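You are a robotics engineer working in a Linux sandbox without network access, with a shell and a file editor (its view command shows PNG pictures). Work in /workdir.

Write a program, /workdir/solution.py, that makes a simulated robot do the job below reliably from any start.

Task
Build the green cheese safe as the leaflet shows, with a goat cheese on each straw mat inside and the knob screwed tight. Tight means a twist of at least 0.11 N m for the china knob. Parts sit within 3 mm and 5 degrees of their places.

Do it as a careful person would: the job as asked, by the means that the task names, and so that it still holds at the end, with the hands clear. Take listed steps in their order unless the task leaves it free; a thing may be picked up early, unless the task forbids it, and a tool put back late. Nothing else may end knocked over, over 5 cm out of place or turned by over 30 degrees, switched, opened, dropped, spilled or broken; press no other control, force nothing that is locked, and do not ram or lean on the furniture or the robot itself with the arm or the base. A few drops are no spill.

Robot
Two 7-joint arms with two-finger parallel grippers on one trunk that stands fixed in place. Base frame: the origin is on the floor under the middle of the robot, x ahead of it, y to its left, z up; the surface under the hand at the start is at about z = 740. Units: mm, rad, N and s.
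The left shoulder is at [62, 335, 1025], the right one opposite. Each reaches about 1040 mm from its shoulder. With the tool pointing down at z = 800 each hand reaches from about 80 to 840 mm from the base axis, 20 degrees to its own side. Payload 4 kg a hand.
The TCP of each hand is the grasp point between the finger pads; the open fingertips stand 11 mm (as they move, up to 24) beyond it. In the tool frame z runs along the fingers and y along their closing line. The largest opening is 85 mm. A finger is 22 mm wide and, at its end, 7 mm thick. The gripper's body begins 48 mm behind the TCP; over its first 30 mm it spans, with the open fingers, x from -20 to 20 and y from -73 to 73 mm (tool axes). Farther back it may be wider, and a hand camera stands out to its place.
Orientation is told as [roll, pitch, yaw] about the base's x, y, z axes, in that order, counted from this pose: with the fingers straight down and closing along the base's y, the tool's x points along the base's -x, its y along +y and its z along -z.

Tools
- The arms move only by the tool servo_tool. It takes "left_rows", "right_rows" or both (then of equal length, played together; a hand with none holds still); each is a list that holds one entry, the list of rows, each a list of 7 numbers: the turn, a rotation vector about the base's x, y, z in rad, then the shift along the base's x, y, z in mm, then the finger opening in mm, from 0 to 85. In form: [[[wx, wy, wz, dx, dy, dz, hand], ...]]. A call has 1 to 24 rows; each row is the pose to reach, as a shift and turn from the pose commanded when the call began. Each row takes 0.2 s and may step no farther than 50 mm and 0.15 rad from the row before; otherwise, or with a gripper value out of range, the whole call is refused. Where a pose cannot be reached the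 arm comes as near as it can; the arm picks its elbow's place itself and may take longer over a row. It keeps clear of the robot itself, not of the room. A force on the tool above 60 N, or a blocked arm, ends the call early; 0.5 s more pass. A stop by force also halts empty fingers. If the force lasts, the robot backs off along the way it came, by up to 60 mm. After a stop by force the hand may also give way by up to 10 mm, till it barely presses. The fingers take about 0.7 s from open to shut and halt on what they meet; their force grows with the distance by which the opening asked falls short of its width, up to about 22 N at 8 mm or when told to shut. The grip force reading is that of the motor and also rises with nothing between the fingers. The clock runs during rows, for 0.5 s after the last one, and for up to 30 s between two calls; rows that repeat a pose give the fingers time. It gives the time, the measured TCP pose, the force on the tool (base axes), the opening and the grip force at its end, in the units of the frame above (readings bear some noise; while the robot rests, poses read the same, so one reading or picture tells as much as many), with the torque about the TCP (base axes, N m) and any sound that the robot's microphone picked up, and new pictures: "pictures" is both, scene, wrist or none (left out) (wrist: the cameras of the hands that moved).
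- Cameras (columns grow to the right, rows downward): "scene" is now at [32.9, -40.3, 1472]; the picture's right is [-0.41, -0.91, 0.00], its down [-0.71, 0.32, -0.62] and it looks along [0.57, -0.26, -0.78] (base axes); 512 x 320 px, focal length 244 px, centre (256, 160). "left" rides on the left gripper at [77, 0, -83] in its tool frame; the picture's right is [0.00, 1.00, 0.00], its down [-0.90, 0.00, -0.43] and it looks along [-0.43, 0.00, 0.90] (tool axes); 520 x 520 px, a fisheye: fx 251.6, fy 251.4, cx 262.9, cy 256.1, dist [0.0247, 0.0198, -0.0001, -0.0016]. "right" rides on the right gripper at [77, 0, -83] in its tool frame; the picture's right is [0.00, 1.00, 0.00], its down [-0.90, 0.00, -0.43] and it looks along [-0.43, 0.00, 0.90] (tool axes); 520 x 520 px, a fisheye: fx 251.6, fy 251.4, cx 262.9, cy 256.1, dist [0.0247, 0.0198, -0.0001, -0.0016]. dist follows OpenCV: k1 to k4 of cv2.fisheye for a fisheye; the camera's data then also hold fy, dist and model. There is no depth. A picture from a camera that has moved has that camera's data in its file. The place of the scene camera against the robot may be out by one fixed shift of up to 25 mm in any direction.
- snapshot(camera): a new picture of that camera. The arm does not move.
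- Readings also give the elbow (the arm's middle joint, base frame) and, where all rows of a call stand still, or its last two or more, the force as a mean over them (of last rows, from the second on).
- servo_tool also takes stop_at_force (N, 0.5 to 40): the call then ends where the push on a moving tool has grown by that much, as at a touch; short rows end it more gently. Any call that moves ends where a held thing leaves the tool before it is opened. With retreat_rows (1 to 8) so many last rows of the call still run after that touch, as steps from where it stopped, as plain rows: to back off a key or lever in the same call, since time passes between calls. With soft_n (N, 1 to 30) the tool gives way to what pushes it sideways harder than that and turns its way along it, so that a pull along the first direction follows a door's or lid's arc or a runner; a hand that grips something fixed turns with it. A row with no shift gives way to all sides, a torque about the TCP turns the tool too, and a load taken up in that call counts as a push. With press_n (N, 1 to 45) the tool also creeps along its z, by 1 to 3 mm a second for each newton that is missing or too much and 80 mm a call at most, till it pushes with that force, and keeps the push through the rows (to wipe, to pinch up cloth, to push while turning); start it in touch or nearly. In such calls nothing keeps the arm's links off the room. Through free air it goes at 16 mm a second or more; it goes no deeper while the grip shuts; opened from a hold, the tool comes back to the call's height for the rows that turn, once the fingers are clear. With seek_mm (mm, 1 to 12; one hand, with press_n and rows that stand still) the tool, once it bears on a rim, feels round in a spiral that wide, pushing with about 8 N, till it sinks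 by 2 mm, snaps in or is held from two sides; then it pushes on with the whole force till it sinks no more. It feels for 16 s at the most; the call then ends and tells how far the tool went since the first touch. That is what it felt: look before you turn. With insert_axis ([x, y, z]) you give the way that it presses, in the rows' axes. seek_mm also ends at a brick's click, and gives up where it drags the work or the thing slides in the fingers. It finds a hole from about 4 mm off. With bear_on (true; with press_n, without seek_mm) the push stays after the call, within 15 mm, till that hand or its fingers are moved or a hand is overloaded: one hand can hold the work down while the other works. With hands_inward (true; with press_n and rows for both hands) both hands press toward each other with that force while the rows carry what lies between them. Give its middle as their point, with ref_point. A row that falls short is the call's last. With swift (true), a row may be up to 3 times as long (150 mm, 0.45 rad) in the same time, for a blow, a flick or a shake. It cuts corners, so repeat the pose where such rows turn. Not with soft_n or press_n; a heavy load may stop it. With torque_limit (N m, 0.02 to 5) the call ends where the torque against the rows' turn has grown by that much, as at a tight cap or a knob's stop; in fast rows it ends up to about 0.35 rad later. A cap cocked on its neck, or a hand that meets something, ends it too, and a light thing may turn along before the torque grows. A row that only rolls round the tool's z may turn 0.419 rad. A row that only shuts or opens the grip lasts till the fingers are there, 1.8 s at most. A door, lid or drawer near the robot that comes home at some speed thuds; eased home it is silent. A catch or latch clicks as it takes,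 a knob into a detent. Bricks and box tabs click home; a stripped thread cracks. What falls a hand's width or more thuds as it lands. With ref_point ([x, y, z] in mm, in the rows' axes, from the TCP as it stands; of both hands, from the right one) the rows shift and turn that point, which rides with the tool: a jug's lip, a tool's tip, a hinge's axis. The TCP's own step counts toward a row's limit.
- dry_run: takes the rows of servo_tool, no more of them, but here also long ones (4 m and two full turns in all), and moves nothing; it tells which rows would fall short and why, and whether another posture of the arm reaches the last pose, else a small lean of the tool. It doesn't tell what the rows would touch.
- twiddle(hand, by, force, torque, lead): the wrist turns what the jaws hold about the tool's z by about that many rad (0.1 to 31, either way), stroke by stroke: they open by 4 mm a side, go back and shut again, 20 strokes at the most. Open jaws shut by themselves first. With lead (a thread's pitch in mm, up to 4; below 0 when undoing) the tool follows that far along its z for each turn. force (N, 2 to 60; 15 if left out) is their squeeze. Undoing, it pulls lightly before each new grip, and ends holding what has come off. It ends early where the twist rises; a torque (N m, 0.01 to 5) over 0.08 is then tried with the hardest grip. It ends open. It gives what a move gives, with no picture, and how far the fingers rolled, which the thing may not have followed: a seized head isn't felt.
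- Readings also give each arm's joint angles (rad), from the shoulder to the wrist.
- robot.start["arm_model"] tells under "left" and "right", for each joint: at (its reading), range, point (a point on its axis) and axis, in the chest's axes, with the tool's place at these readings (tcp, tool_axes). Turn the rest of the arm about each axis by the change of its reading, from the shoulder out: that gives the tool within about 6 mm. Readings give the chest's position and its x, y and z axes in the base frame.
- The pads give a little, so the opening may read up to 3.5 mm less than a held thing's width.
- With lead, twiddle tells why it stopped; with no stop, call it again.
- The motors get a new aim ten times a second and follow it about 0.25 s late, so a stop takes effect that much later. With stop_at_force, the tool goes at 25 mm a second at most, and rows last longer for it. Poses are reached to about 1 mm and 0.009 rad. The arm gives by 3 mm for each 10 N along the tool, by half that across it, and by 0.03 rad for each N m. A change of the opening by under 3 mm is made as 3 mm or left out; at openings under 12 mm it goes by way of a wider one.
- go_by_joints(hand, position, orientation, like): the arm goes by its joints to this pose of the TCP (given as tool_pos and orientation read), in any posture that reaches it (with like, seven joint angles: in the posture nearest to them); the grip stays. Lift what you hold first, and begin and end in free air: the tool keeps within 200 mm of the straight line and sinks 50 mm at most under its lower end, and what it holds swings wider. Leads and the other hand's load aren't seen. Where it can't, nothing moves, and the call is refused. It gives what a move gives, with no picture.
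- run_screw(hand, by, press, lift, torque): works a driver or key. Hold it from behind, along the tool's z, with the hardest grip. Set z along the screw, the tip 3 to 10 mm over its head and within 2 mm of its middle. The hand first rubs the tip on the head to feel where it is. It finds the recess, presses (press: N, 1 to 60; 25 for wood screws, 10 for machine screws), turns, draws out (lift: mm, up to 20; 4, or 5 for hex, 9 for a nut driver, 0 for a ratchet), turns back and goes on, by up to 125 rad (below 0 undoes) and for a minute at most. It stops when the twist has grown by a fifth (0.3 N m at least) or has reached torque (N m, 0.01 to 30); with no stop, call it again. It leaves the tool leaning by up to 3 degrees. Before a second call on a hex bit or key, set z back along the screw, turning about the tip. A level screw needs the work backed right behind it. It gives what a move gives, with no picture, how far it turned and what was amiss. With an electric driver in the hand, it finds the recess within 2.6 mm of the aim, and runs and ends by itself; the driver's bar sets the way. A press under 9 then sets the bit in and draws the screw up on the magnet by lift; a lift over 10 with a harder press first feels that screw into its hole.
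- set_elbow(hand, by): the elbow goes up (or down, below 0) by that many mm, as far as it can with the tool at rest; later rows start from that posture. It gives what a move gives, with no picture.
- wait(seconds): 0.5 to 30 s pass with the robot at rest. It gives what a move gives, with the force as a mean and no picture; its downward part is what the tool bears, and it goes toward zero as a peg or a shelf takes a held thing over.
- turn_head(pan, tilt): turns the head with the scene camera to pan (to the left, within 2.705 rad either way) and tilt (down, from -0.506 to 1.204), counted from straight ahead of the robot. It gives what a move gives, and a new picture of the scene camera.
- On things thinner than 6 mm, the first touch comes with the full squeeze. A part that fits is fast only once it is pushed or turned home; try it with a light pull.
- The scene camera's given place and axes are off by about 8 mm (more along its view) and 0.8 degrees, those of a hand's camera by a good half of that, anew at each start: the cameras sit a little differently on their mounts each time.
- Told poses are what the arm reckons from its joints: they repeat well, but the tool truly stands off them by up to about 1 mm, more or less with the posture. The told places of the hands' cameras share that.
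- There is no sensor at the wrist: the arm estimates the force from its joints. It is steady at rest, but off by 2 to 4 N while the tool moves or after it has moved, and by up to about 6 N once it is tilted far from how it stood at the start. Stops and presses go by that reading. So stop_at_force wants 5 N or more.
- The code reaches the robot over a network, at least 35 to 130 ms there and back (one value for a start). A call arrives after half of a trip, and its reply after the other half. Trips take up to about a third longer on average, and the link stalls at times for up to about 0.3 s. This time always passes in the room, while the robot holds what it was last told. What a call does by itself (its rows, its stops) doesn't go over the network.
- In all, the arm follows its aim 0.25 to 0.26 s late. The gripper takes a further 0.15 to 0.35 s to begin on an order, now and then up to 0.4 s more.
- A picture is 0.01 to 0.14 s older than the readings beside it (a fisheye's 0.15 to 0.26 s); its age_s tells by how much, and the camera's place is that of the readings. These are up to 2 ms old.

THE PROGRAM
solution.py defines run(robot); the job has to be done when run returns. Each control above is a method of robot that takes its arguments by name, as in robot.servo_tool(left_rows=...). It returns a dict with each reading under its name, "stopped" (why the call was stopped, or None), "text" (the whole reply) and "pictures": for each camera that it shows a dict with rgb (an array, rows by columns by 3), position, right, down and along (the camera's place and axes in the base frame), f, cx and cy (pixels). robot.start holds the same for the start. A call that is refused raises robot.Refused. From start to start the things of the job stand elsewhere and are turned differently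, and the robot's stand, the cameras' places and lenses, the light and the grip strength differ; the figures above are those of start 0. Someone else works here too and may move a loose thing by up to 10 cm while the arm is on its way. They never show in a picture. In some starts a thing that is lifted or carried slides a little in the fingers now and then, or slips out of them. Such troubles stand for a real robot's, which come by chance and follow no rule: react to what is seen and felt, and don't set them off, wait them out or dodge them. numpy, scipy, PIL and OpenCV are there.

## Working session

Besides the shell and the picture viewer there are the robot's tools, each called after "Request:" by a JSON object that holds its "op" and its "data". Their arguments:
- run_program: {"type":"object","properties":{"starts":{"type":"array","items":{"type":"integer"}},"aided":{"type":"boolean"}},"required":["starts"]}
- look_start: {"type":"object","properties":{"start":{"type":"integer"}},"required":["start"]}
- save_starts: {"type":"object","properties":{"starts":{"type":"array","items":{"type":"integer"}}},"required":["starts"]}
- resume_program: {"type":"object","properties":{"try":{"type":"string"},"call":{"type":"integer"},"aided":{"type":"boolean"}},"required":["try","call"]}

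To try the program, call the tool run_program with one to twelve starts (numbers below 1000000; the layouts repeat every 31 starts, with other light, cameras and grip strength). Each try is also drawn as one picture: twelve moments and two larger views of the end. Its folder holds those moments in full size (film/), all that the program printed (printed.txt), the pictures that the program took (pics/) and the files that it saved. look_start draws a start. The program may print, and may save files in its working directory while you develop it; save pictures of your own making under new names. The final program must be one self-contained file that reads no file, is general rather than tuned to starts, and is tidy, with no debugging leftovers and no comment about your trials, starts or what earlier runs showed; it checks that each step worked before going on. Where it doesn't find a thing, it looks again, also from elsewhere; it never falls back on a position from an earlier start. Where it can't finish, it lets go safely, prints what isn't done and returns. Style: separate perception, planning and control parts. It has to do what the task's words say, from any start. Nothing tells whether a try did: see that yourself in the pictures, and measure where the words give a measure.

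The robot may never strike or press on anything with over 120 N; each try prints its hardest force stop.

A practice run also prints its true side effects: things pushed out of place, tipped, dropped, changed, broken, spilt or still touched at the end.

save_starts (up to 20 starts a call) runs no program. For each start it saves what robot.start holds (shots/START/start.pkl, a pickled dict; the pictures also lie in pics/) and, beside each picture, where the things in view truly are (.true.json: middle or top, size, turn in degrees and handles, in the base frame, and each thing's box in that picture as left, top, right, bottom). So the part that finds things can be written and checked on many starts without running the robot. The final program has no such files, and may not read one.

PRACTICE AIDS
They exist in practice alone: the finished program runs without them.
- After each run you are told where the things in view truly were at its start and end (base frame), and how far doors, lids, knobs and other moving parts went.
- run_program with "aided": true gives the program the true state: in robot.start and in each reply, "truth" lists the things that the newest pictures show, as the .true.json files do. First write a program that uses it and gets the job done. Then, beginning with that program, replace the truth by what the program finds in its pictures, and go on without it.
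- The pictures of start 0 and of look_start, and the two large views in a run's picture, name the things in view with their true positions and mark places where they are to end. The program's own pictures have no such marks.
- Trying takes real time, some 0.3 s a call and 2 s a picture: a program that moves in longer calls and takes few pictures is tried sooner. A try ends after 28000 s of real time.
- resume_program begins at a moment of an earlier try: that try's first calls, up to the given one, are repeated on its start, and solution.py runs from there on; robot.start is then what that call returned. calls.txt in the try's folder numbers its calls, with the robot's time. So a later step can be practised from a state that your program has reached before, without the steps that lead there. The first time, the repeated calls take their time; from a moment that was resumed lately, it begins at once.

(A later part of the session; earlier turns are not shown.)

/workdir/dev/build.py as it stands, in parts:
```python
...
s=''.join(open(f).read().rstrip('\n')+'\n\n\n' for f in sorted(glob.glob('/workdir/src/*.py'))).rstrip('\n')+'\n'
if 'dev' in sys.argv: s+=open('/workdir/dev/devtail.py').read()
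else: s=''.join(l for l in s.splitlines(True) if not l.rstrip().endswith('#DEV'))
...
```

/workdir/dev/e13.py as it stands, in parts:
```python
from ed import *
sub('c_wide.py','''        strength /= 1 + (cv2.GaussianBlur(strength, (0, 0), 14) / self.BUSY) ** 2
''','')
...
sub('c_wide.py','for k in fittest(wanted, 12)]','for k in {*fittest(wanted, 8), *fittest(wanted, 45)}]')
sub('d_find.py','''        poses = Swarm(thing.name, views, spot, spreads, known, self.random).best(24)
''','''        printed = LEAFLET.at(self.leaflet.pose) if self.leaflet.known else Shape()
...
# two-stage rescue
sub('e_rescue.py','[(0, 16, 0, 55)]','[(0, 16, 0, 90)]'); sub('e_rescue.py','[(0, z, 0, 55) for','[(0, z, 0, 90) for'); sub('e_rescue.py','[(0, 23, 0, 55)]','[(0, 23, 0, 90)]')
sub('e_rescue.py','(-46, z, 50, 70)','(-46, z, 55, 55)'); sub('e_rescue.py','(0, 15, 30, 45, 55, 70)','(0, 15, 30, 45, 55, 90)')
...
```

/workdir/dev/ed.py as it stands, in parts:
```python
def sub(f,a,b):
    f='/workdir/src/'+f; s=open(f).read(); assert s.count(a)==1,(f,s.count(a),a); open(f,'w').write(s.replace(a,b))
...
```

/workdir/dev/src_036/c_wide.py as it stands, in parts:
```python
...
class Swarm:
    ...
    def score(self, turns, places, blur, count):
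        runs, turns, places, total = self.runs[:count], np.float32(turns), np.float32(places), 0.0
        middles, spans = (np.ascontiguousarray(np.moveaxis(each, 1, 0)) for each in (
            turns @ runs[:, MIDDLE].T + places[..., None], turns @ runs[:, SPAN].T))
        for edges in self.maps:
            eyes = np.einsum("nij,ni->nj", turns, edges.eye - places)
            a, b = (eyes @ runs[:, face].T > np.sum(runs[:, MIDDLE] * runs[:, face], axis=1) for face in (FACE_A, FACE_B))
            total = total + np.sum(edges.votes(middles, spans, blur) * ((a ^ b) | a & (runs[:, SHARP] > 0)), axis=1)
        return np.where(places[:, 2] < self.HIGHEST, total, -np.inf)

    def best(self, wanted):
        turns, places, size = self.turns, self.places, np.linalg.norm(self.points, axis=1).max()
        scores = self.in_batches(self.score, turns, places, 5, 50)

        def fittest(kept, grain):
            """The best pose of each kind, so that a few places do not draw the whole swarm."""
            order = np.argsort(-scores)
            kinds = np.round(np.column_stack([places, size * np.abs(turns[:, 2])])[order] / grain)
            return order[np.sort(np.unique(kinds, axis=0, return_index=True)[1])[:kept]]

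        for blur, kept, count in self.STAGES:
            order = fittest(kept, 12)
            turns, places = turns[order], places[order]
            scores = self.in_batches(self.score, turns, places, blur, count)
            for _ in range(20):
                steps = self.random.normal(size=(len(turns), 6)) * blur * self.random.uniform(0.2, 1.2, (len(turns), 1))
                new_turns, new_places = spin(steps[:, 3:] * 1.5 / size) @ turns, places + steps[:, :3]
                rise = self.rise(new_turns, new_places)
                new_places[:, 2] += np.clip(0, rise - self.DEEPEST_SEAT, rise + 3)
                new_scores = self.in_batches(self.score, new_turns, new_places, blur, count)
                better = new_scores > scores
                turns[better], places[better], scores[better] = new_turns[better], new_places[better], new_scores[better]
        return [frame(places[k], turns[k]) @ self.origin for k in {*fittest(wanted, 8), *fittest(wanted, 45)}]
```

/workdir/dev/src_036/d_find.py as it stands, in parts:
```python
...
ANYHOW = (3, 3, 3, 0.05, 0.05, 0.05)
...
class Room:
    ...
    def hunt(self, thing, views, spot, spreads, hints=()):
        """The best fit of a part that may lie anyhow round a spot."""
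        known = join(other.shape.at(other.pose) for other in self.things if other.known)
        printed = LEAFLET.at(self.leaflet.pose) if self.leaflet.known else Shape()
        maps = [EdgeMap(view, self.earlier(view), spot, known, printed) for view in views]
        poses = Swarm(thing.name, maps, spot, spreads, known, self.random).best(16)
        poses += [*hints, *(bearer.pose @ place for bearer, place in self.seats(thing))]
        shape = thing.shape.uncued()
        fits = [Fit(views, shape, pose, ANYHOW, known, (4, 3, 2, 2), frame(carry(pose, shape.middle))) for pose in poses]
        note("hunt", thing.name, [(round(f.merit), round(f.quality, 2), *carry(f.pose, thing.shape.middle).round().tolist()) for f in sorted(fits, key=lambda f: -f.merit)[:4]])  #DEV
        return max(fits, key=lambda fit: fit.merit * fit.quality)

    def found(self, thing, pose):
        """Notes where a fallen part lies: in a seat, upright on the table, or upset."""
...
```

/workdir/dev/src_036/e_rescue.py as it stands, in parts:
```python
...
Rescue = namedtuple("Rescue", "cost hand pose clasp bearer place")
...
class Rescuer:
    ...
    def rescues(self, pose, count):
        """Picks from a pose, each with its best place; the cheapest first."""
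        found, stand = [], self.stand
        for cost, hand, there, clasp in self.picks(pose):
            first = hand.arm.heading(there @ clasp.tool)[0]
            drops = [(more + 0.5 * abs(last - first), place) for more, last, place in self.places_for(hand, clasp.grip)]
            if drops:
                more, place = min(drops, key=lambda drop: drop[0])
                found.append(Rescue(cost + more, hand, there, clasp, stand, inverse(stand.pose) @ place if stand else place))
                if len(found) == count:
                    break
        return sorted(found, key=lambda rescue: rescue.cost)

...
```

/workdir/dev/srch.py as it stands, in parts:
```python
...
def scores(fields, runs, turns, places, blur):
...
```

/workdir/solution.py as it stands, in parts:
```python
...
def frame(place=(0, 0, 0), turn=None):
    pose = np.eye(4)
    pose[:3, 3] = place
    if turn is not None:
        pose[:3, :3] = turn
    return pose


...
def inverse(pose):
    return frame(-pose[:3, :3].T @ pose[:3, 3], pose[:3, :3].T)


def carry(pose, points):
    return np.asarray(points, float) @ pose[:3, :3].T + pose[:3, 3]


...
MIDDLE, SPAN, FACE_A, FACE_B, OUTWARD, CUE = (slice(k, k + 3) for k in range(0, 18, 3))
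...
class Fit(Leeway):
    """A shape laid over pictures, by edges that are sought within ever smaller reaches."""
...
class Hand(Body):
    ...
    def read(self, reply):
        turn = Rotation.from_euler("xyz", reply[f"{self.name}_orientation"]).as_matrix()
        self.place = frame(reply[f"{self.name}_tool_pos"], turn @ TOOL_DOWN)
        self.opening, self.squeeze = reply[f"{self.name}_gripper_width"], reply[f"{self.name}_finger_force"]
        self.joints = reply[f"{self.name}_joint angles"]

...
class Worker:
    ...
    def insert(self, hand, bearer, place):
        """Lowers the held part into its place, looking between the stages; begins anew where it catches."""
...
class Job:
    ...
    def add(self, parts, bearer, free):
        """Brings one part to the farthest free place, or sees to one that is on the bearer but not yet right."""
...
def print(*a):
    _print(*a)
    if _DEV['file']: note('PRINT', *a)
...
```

```bash
cd /workdir; sed -n 291,540p src/f_ctrl.py; cat dev/devtail.py
```

```text
                note("located", thing)  #DEV
                return
        bearer = thing.bearer
        thing.lose()
        raise Hitch(f"the {thing.name} does not show on the {bearer.name}")

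    def approach(self, hand, thing, grip):
        """Brings the open hand over a thing and looks at it."""
        hold = HOLDS[thing.name]
        tool = thing.pose @ grip
        self.go(hand, raised(tool, hold.rise), hold.opening + 10 * thing.may_lean, look=True)
        self.planner.failed.append(tool)
        self.locate(thing, [self.rig.view(hand)])
        self.planner.failed.pop()

    def reach_round(self, hand, thing, start, tool):
        """Feels the open fingers from the start to their place at a thing."""
        if not self.rig.feel(hand, [start, tool], 10):
            self.give_up(hand, start, tool, f"the fingers met something on their way to the {thing.name}")

    def give_up(self, hand, start, tool, why):
        self.planner.failed.append(tool)
        self.rig.straight(hand, start, 10)
        raise Hitch(why)

    def shut(self, hand, thing):
        if thing.name == "cheese":
            self.pinch(hand, HOLDS["cheese"].width)
        else:
            self.rig.fingers(hand, 0)
        note("gripped", hand.opening, hand.squeeze)  #DEV

    def grasp(self, hand, thing, grip):
        hold = HOLDS[thing.name]
        self.approach(hand, thing, grip)
        tool = thing.pose @ grip
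        self.reach_round(hand, thing, raised(tool, hold.rise), tool)
        self.shut(hand, thing)
        if abs(hand.opening - hold.width) > 3:
            self.rig.fingers(hand, hold.opening)
            self.give_up(hand, raised(tool, hold.rise), tool, f"the fingers did not shut on the {thing.name}")

    def pinch(self, hand, width):
        """Shuts by small steps on something soft, just so far that it is held and not dented."""
        aim = width - 1.1
        for _ in range(5):
            self.rig.fingers(hand, aim + 6.4, aim + 3.2, aim, aim, aim, aim)
            note("pinch", aim, hand.opening, hand.squeeze, self.rig.reply["stopped"])  #DEV
            if not self.rig.reply["stopped"]:
                if CHEESE_SQUEEZE[0] <= hand.squeeze <= CHEESE_SQUEEZE[1]:
                    return
                aim += 0.5 if hand.squeeze > CHEESE_SQUEEZE[1] else -0.5
            self.rig.fingers(hand, width + 10)

    def take(self, hand, thing, grip):
        self.grasp(hand, thing, grip)
        hand.thing, thing.built, thing.seats = thing, False, [(thing.bearer, thing.place)]
        thing.put(thing.pose, hand)
        self.rig.straight(hand, raised(hand.pose, 22), 7)

    def pick_up(self, thing, rescue):
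        """Takes a fallen part, which is then bound for the rescue's place."""
        hand, clasp, hold = rescue.hand, rescue.clasp, HOLDS[thing.name]
        tool = rescue.pose @ clasp.tool
        start = backed(tool, RUN_UP)
        self.go(hand, start, clasp.opening)
        self.reach_round(hand, thing, start, tool)
        self.shut(hand, thing)
        if hand.opening > hold.width - 3:
            self.rig.feel(hand, [raised(tool, clasp.lift)], 20)
        note("picked", hand.opening, hand.squeeze, hand.pose[:3, 3] - tool[:3, 3])  #DEV
        if abs(hand.opening - hold.width) > 3:
            self.rig.feel(hand, [tool], 6)
            self.rig.fingers(hand, clasp.opening)
            self.give_up(hand, backed(hand.pose, RUN_UP), tool, f"the fingers got no hold on the {thing.name}")
        hand.thing, thing.bearer, thing.place = thing, hand, inverse(clasp.grip)
        thing.seats = [(rescue.bearer, rescue.place)]

    def bring(self, hand, bearer, place, look=False):
        """Carries the held part to over a place on the bearer, or on the table."""
        thing = hand.thing
        thing.seats = thing.seats[:1] + [(bearer, place)]
        over = raised(bearer.pose @ place if bearer else place, HOLDS[thing.name].hover)
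        self.go(hand, over @ inverse(thing.place), look=look)

    def lay(self, hand, bearer, place):
        """Sets the held part down on the bearer, or on the table, by the hand's own view, and lets it go."""
        thing, hover, tool = hand.thing, HOLDS[hand.thing.name].hover, None
        self.bring(hand, bearer, place, look=bool(bearer))
        for _ in range(4):
            goal = self.look_at(bearer, self.rig.view(hand)) @ place if bearer else place
            last, tool = tool, (levelled(goal, goal[2, 3]) if bearer else goal) @ inverse(thing.place)
            if last is not None and distance(last, tool) < 2.5:
                return self.let_go(hand, bearer, place)
            lifted = [] if last is None else [raised(hand.pose, hover)]
            self.rig.feel(hand, lifted + [raised(tool, hover), raised(tool, 0.5 + thing.upset)], 7)
            if bearer:
                self.rig.look([hand])
        raise Hitch(f"the {bearer.name} does not stay in its place")

    def sight_held(self, hand, base, doubt):
        """Measures the held part against its base with both hands' cameras; tells what does not show."""
        for _ in range(2):
            missed = self.room.sight_held(hand.thing, base, self.rig.look([hand, self.other(hand)]), doubt)
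            if not missed:
                break
        return missed

    def insert(self, hand, bearer, place):
        """Lowers the held part into its place, looking between the stages; begins anew where it catches."""
        thing, hold, rig = hand.thing, HOLDS[hand.thing.name], self.rig
        hold = hold._replace(mouth=RACK_HEIGHT - RACK_SEAT) if bearer is self.room.rack else hold
        self.bring(hand, bearer, place)
        self.watch(hand, levelled(bearer.pose @ place, TABLE) if bearer is thing.stand else bearer.root.pose)
        before, catches = np.inf, 0
        for look in range(INSERT_LOOKS):
            missed = self.sight_held(hand, bearer.root, 2 if thing.upset and not look else 1)
            goal = bearer.pose @ place
            tool, height = goal @ inverse(thing.place), thing.pose[2, 3] - goal[2, 3]
            if missed and height > hold.mouth - 2:
                raise Hitch(f"the {missed.name} does not show where it should")
            misfit = distance(goal, thing.pose) + 50 * np.linalg.norm(turn_between(goal, thing.pose))
            note("insert", thing.name, (inverse(goal) @ thing.pose)[:3, 3], turn_between(goal, thing.pose), rig.reply[hand.name + "_contact_force"])  #DEV
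            if height < (KNOB_ON_STUD if thing is self.room.knob else SEATED) and distance(goal, thing.pose) < 3:
                return
            if height > hold.mouth + 3 and misfit > 5:
                rig.straight(hand, raised(tool, max(height, hold.mouth + 10)), SLOW_STEP)
            elif height > hold.mouth + 3:
                entered = (rig.feel(hand, [raised(tool, height), raised(tool, hold.mouth + 4)], 9)
                           and rig.feel(hand, [raised(tool, hold.mouth - 15.5)], 9, CREEP_STEP))
                if entered and bearer is self.room.rack:
                    rig.feel(hand, [raised(tool, -1.5)], 6, CREEP_STEP)
                    return
            elif height < min(hold.mouth - 6, before - 2):
                rig.feel(hand, [raised(tool, -1.5)], 11, SLOW_STEP if height > 15 else CREEP_STEP)
                if thing.name == "panel" and thing.pose[2, 3] - goal[2, 3] < hold.mouth / 4:
                    return
            else:
                catches += 1
                note("CAUGHT", thing.name, catches)  #DEV
                if catches % 3 == 2 and thing.name in ("post", "knob"):
                    rig.seek(hand)
                else:
                    rig.straight(hand, raised(hand.pose, hold.mouth + 12 - height), 8)
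            before = height
        raise Hitch(f"the {thing.name} does not go in")

    def let_go(self, hand, bearer, place):
        """Opens the hand and backs it off."""
        thing, hold = hand.thing, HOLDS[hand.thing.name]
        hand.thing, thing.bearer, thing.place, thing.upset = None, bearer, place, tilt_of(place) > 0.1
        self.rig.fingers(hand, parting(thing.name, place))
        self.rig.straight(hand, (backed if thing.upset else raised)(hand.pose, hold.rise), 20)

    def put_back(self, hand):
        """Returns the held part to its stand, or to the table."""
        thing = hand.thing
        bearer, place = thing.seats[0]
        if bearer and bearer is thing.stand:
            self.insert(hand, bearer, place)
            self.let_go(hand, bearer, place)
        else:
            self.lay(hand, bearer, place)

    def drag(self, thing, drag):
        """Slides a fallen part along what it lies on, with the fingertips pressed on it."""
        hand, tool, rig = drag.hand, drag.tool, self.rig
        self.go(hand, raised(tool, RUN_UP), NEARLY_SHUT)
        self.reach_round(hand, thing, hand.pose, raised(tool, 7))
        if rig.feel(hand, [raised(tool, -7)], 5, CREEP_STEP):
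            self.give_up(hand, raised(tool, RUN_UP), tool, f"the fingers did not meet the {thing.name}")
        rig.play({hand: paced([hand.pose, shifted(hand.pose, drag.shift)], 3)}, press_n=7, insert_axis=[0, 0, -1])
        thing.put(shifted(thing.pose, drag.shift))
        note("dragged", drag.shift, hand.pose[:3, 3] - tool[:3, 3], rig.reply[hand.name + "_contact_force"])  #DEV
        rig.straight(hand, raised(hand.pose, RUN_UP), 10)

    def recover(self, thing):
        """Brings a fallen part back to its stand, or upright on the table, or a step nearer to that."""
        if not thing.bearer:
            rescuer = Rescuer.homeward(self.planner, thing)
            rescue = rescuer.plan() or thing is not self.room.roof and rescuer.halfway().plan()
            drag = None if rescue else rescuer.drag()
            if rescue:
                note("rescue", rescue.hand.name, rescue.cost, "slope", np.degrees(np.pi - tilt_of(rescue.pose @ rescue.clasp.tool)), "lean", np.degrees(np.pi - tilt_of(rescue.clasp.grip)), "skew", np.degrees(np.linalg.norm(turn_between(rescue.clasp.grip, rescue.clasp.tool))), rescue.clasp.grip[:3, 3], rescue.clasp.opening)  #DEV
                self.pick_up(thing, rescue)
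            elif drag:
                self.drag(thing, drag)
            else:
                raise Hitch(f"no hand gets at the fallen {thing.name}")
        if thing.bearer:
            self.put_back(thing.bearer)
        self.survey(self.tour(OVERVIEW + TURNED_VIEWS * (thing.name == "post")))

    def check(self, hand, thing):
        """Measures where a part that was let go has come to rest."""
        watchers = [other for other in self.hands if other.watched is not None]
        self.locate(thing, self.rig.look(watchers + [hand]))

    def draw_near(self, post):
        """Slides the floor within reach by a post that stands in it, with the fingers closing along the pull."""
        shift, hold = self.planner.pull(), HOLDS["post"]
        note("pull", shift, self.planner.shortfall(self.room.floor.pose))  #DEV
        options = []
        for hand in self.hands:
            grips = stances(hand.arm, "post", post.pose, self.planner.relief(post), hold.rise, upright=True)
            for (yaw, _), (cost, _) in grips.items():
                grip = tool_pose(0, 0, hold.height - 10, yaw)
                tool = post.pose @ grip
                if abs(tool[:3, 1] @ shift) > 15 and hand.arm.slack(raised(shifted(tool, shift), hold.rise)) > 0:
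                    options.append((cost + distance(hand.pose, tool) / 100, hand, grip))
        if options:
            _, hand, grip = min(options, key=lambda option: option[0])
            self.stand_by([self.other(hand)])
            self.grasp(hand, post, grip)
            start = hand.pose
            self.rig.feel(hand, [shifted(start, shift + 7 * unit(shift)), shifted(start, shift + 2 * unit(shift))], 14)
            self.rig.fingers(hand, hold.opening)
            self.room.floor.put(shifted(self.room.floor.pose, (hand.pose - start)[:3, 3] * (1, 1, 0)))
            self.rig.straight(hand, raised(hand.pose, hold.rise + 10), 20)
            self.check(hand, post)
            post.built = any(in_place(post.place, place) for place in POST_PLACES)

    def screw(self, hand):
        """Turns the knob down on its stud till it sits on the roof and holds the torque; tells whether it does."""
        knob, roof, hold = self.room.knob, self.room.roof, HOLDS["knob"]
        pose, hand.thing = knob.pose, None
        knob.put(pose, roof)
        rises = 0
        for _ in range(10):
            reply = self.rig.take(self.rig.robot.twiddle(hand=hand.name, by=12.5, force=20, lead=KNOB_PITCH,
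                                                         torque=KNOB_TORQUE))
            note("twiddle", reply["stopped"], reply.get("fingers rolled"), reply.get("strokes"), hand.pose[:3, 3], tilt_of(hand.pose), hand.opening)  #DEV
            rose, hand.aim = "twist" in (reply["stopped"] or ""), hold.opening
            rises = rises + 1 if rose and (not rises or reply["fingers rolled"] < 0.5) else int(rose)
            view, = self.rig.look([hand])
            knob.place = flat(0, 0, knob.place[2, 3] - (0 if rose else 2 * KNOB_PITCH))
            self.room.settle(knob, view, self.look_at(roof, view), (0.5, 0.5, 3, 0, 0, 0))
            note("knob", knob.place[:3, 3], knob)  #DEV
            if rises >= 2:
                break
            grip = raised(roof.pose, max(BOSS_TOP, knob.place[2, 3]) + hold.height)
            self.rig.straight(hand, tool_pose(*grip[:3, 3], hand.arm.heading(hand.pose)[0]))
        self.rig.straight(hand, raised(hand.pose, hold.rise), 20)
        return rises >= 2 and knob.place[2, 3] < BOSS_TOP + 3


# ---- development wrapper ----
import pickle as _pk, time as _tm, traceback as _tb
_DEV = {"t": 0.0, "n": 0, "truth": [], "file": None}
_NAMES = {'floor':'cheese safe floor','roof':'cheese safe roof','cheese':'goat cheese','knob':'china knob','post':'grooved post','panel':'gauze panel','holder':'post holder','rack':'panel holder','leaflet':'cheese safe leaflet'}
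_MID = {'floor':14,'roof':28.5,'cheese':16,'knob':17,'post':50,'panel':49.5,'holder':10,'rack':12,'leaflet':132}
def _fmt(a):
    if isinstance(a, Room): return ' '.join(_fmt(t) for t in a.things if not t.bearer)
    if isinstance(a, Thing):
        if not a.known: return f'<{a.name} ?>'
        c = carry(a.pose, (96 * (a.name == 'leaflet'), 0, _MID[a.name])); s = '<%s %.0f,%.0f,%.0f' % (a.name, *c)
        T = [t for t in _DEV['truth'] if t['name'] == _NAMES[a.name]]
        if T:
            u = min(T, key=lambda u: np.linalg.norm(c - u['centre'])); per = {'post':360,'floor':180,'panel':180}.get(a.name, 90)
            s += ' err %.1f,%.1f,%.1f' % tuple(c - u['centre']) + ('' if a.name in ROUND else ' y%.0f' % wrap(np.degrees(yaw_of(a.pose)) - u['yaw'], per)) + ' t%d' % u['tilt']
        return s + '>'
    if isinstance(a, (float, np.floating)): return '%.3f' % a if abs(a) < .1 else '%.2f' % a if abs(a) < 10 else '%.1f' % a
    if isinstance(a, (np.ndarray, list, tuple)): return '[' + ' '.join(_fmt(x) for x in a) + ']'
    return str(a)
def note(*a):
    line = '%d %.0fs ' % (_DEV['n'], _DEV['t']) + ' '.join(_fmt(x) for x in a)
    if _DEV['file']: _DEV['file'].write(line + '\n'); _DEV['file'].flush()
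    elif _DEV.get('echo'): print(line)
import os as _os, re as _re, random as _rnd
_DROPS = {}
_m = _re.search(r'start(\d+)', _os.getcwd()); _START = int(_m.group(1)) if _m else -1
def _inject(name, args):
    for h in ('left', 'right'):
        rows = args.get(h + '_rows', [[]])[0] if name == 'servo_tool' else []
        if len(rows) == 4 and abs(rows[-1][5] - 22) < .1: _DEV['takes'] = _DEV.get('takes', 0) + 1; _DEV['armed'] = h
        elif rows and _DEV.get('armed') == h:
            _DEV['armed'] = None
            if _DEV['takes'] in _DEV['drops']:
                j = _rnd.Random(_START * 31 + _DEV['takes']).randrange(max(1, len(rows) - 2)); del rows[j + 4:]
                for r in rows[j:]: r[6] = _DEV['last'][h + '_gripper_width'] + 14
                return h, _DEV['takes'], j
class _Recorder:
    def __init__(s, robot):
        s._r = robot; s.start = robot.start; s.Refused = robot.Refused; s._f = open('log.pk', 'wb'); s._keep('start', {}, robot.start)
    def _keep(s, name, args, reply):
        _pk.dump((name, args, reply), s._f); s._f.flush()
    def __getattr__(s, name):
        def call(**args):
            _DEV['n'] += 1
            hit = _inject(name, args)
            try: reply = getattr(s._r, name)(**args)
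            except s.Refused as e:
                s._keep(name, args, str(e)); note('REFUSED', name, e); raise
            if hit: reply = dict(reply); reply['stopped'] = 'injected: the held thing left the tool'; note('INJECTED', hit)
            _DEV['last'] = reply if 'left_gripper_width' in reply else _DEV['last']
            s._keep(name, args, dict(reply)); _DEV['t'] = reply.get('time_s', _DEV['t'])
            if reply.get('truth'): _DEV['truth'] = reply['truth']
            if 'sound' in reply.get('text', '') or 'heard' in reply.get('text', ''): note('SOUND', [l for l in reply['text'].split('\n') if 'sound' in l or 'heard' in l])
            return reply
        return call
_run = run
_print = print
def print(*a):
    _print(*a)
    if _DEV['file']: note('PRINT', *a)
def run(robot):
    _DEV['file'] = open('notes.txt', 'w'); _DEV['last'] = robot.start
    _DEV['drops'] = [_START % 100] if 1000 <= _START < 100000 else []
    note('start', _START, _os.getcwd())
    try: _run(_Recorder(robot))
    except Exception:
        note('CRASH', _tb.format_exc()); raise
    finally: _print('time', _DEV['t'], 'calls', _DEV['n'], 'cpu', round(_tm.process_time()))
class _Done(BaseException): pass
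def _state(w):
    R = w.room; ix = lambda b: None if b is None else R.things.index(b) if b in R.things else b.name
    return dict(n=_DEV['n'], takes=_DEV.get('takes', 0), front=R.front, mounts={h.name: h.mount for h in w.hands}, aims={h.name: h.aim for h in w.hands},
                things=[(ix(t.bearer), t.place, t.built, t.upset, t.last_seen, [(ix(b), p) for b, p in t.seats]) for t in R.things])
_survey, _ready, _recover = Worker.survey, Worker.get_ready, Worker.recover
def _saving(self, views=None):
    if views is None: _pk.dump(_state(self), open('state%d.pk' % _DEV['n'], 'wb')); note('STATE saved')
    return _survey(self, views)
def _restoring(self):
    S = _STATES.get(_START)
    if not S or _DEV['last']['time_s'] < 5: return _ready(self)
    R = self.room
    with open('/workdir/runs/' + S['run'] + '/log.pk', 'rb') as f:
        while len(R.first_views) < 10:
            nm, a, r = _pk.load(f)
            if nm != 'start' and len(r.get('pictures', {})) == 2:
                self.rig.take(r)
                for h in self.hands: h.mount[:] = S['mounts'][h.name]
                R.first_views += [self.rig.view(h) for h in self.hands]
    self.rig.take(self.rig.robot.start)
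    ob = lambda b: None if b is None else R.things[b] if isinstance(b, int) else [h for h in self.hands if h.name == b][0]
    _DEV['n'], _DEV['drops'], R.front = S['n'], [], S['front']
    for h in self.hands: h.mount[:] = S['mounts'][h.name]; h.aim = S['aims'][h.name]
    for t, (b, p, built, upset, seen, seats) in zip(R.things, S['things']):
        t.bearer, t.place, t.built, t.upset, t.last_seen, t.seats = ob(b), p, built, upset, seen, [(ob(b), p) for b, p in seats]
        if isinstance(b, str): t.bearer.thing = t
    self.survey()
def _stopping(self, thing):
    _recover(self, thing)
    if _STOP and not any(t.upset for t in self.room.things): print('RECOVERED', _fmt(thing)); raise _Done()
Worker.survey, Worker.get_ready, Worker.recover = _saving, _restoring, _stopping
_STATES, _STOP = {}, False
_run2 = run
def run(robot):
    try: _run2(robot)
    except _Done: pass
```

```bash
cd /workdir; cat > /tmp/e.py <<'EOF'
import sys; sys.path.insert(0,'/workdir/dev')
from ed import *
sub('c_wide.py','''            a, b = (eyes @ runs[:, face].T > np.sum(runs[:, MIDDLE] * runs[:, face], axis=1) for face in (FACE_A, FACE_B))
''','''            a, b = (eyes @ faces.T > np.sum(runs[:, MIDDLE] * faces, axis=1)
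                    for faces in (runs[:, FACE_A], runs[:, FACE_B]))
''')
sub('c_wide.py','''                turns[better], places[better], scores[better] = new_turns[better], new_places[better], new_scores[better]
''','''                turns[better], places[better] = new_turns[better], new_places[better]
                scores[better] = new_scores[better]
''')
sub('d_find.py','''        fits = [Fit(views, shape, pose, ANYHOW, known, (4, 3, 2, 2), frame(carry(pose, shape.middle))) for pose in poses]
''','''        fits = [Fit(views, shape, pose, ANYHOW, known, (4, 3, 2, 2), frame(carry(pose, shape.middle)))
                for pose in poses]
''')
sub('e_rescue.py','''                found.append(Rescue(cost + more, hand, there, clasp, stand, inverse(stand.pose) @ place if stand else place))
''','''                place = inverse(stand.pose) @ place if stand else place
                found.append(Rescue(cost + more, hand, there, clasp, stand, place))
''')
EOF
python3 /tmp/e.py; python3 dev/build.py; awk 'length>120' solution.py; grep -n "note(\|DEV" solution.py; python3 -m pyflakes solution.py 2>&1 | head
python3 - <<'EOF'
import ast,re,collections
s=open('/workdir/solution.py').read(); t=ast.parse(s)
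names=set()
for n in ast.walk(t):
    if isinstance(n,(ast.FunctionDef,ast.ClassDef)): names.add(n.name)
    if isinstance(n,ast.Name) and isinstance(n.ctx,ast.Store): names.add(n.id)
    if isinstance(n,ast.Attribute) and isinstance(n.ctx,ast.Store): names.add(n.attr)
words=collections.Counter(re.findall(r'\w+',s))
print([n for n in names if words[n]==1])
EOF
```

```text
2282 lines
python3.13: No module named pyflakes
['__add__']
```

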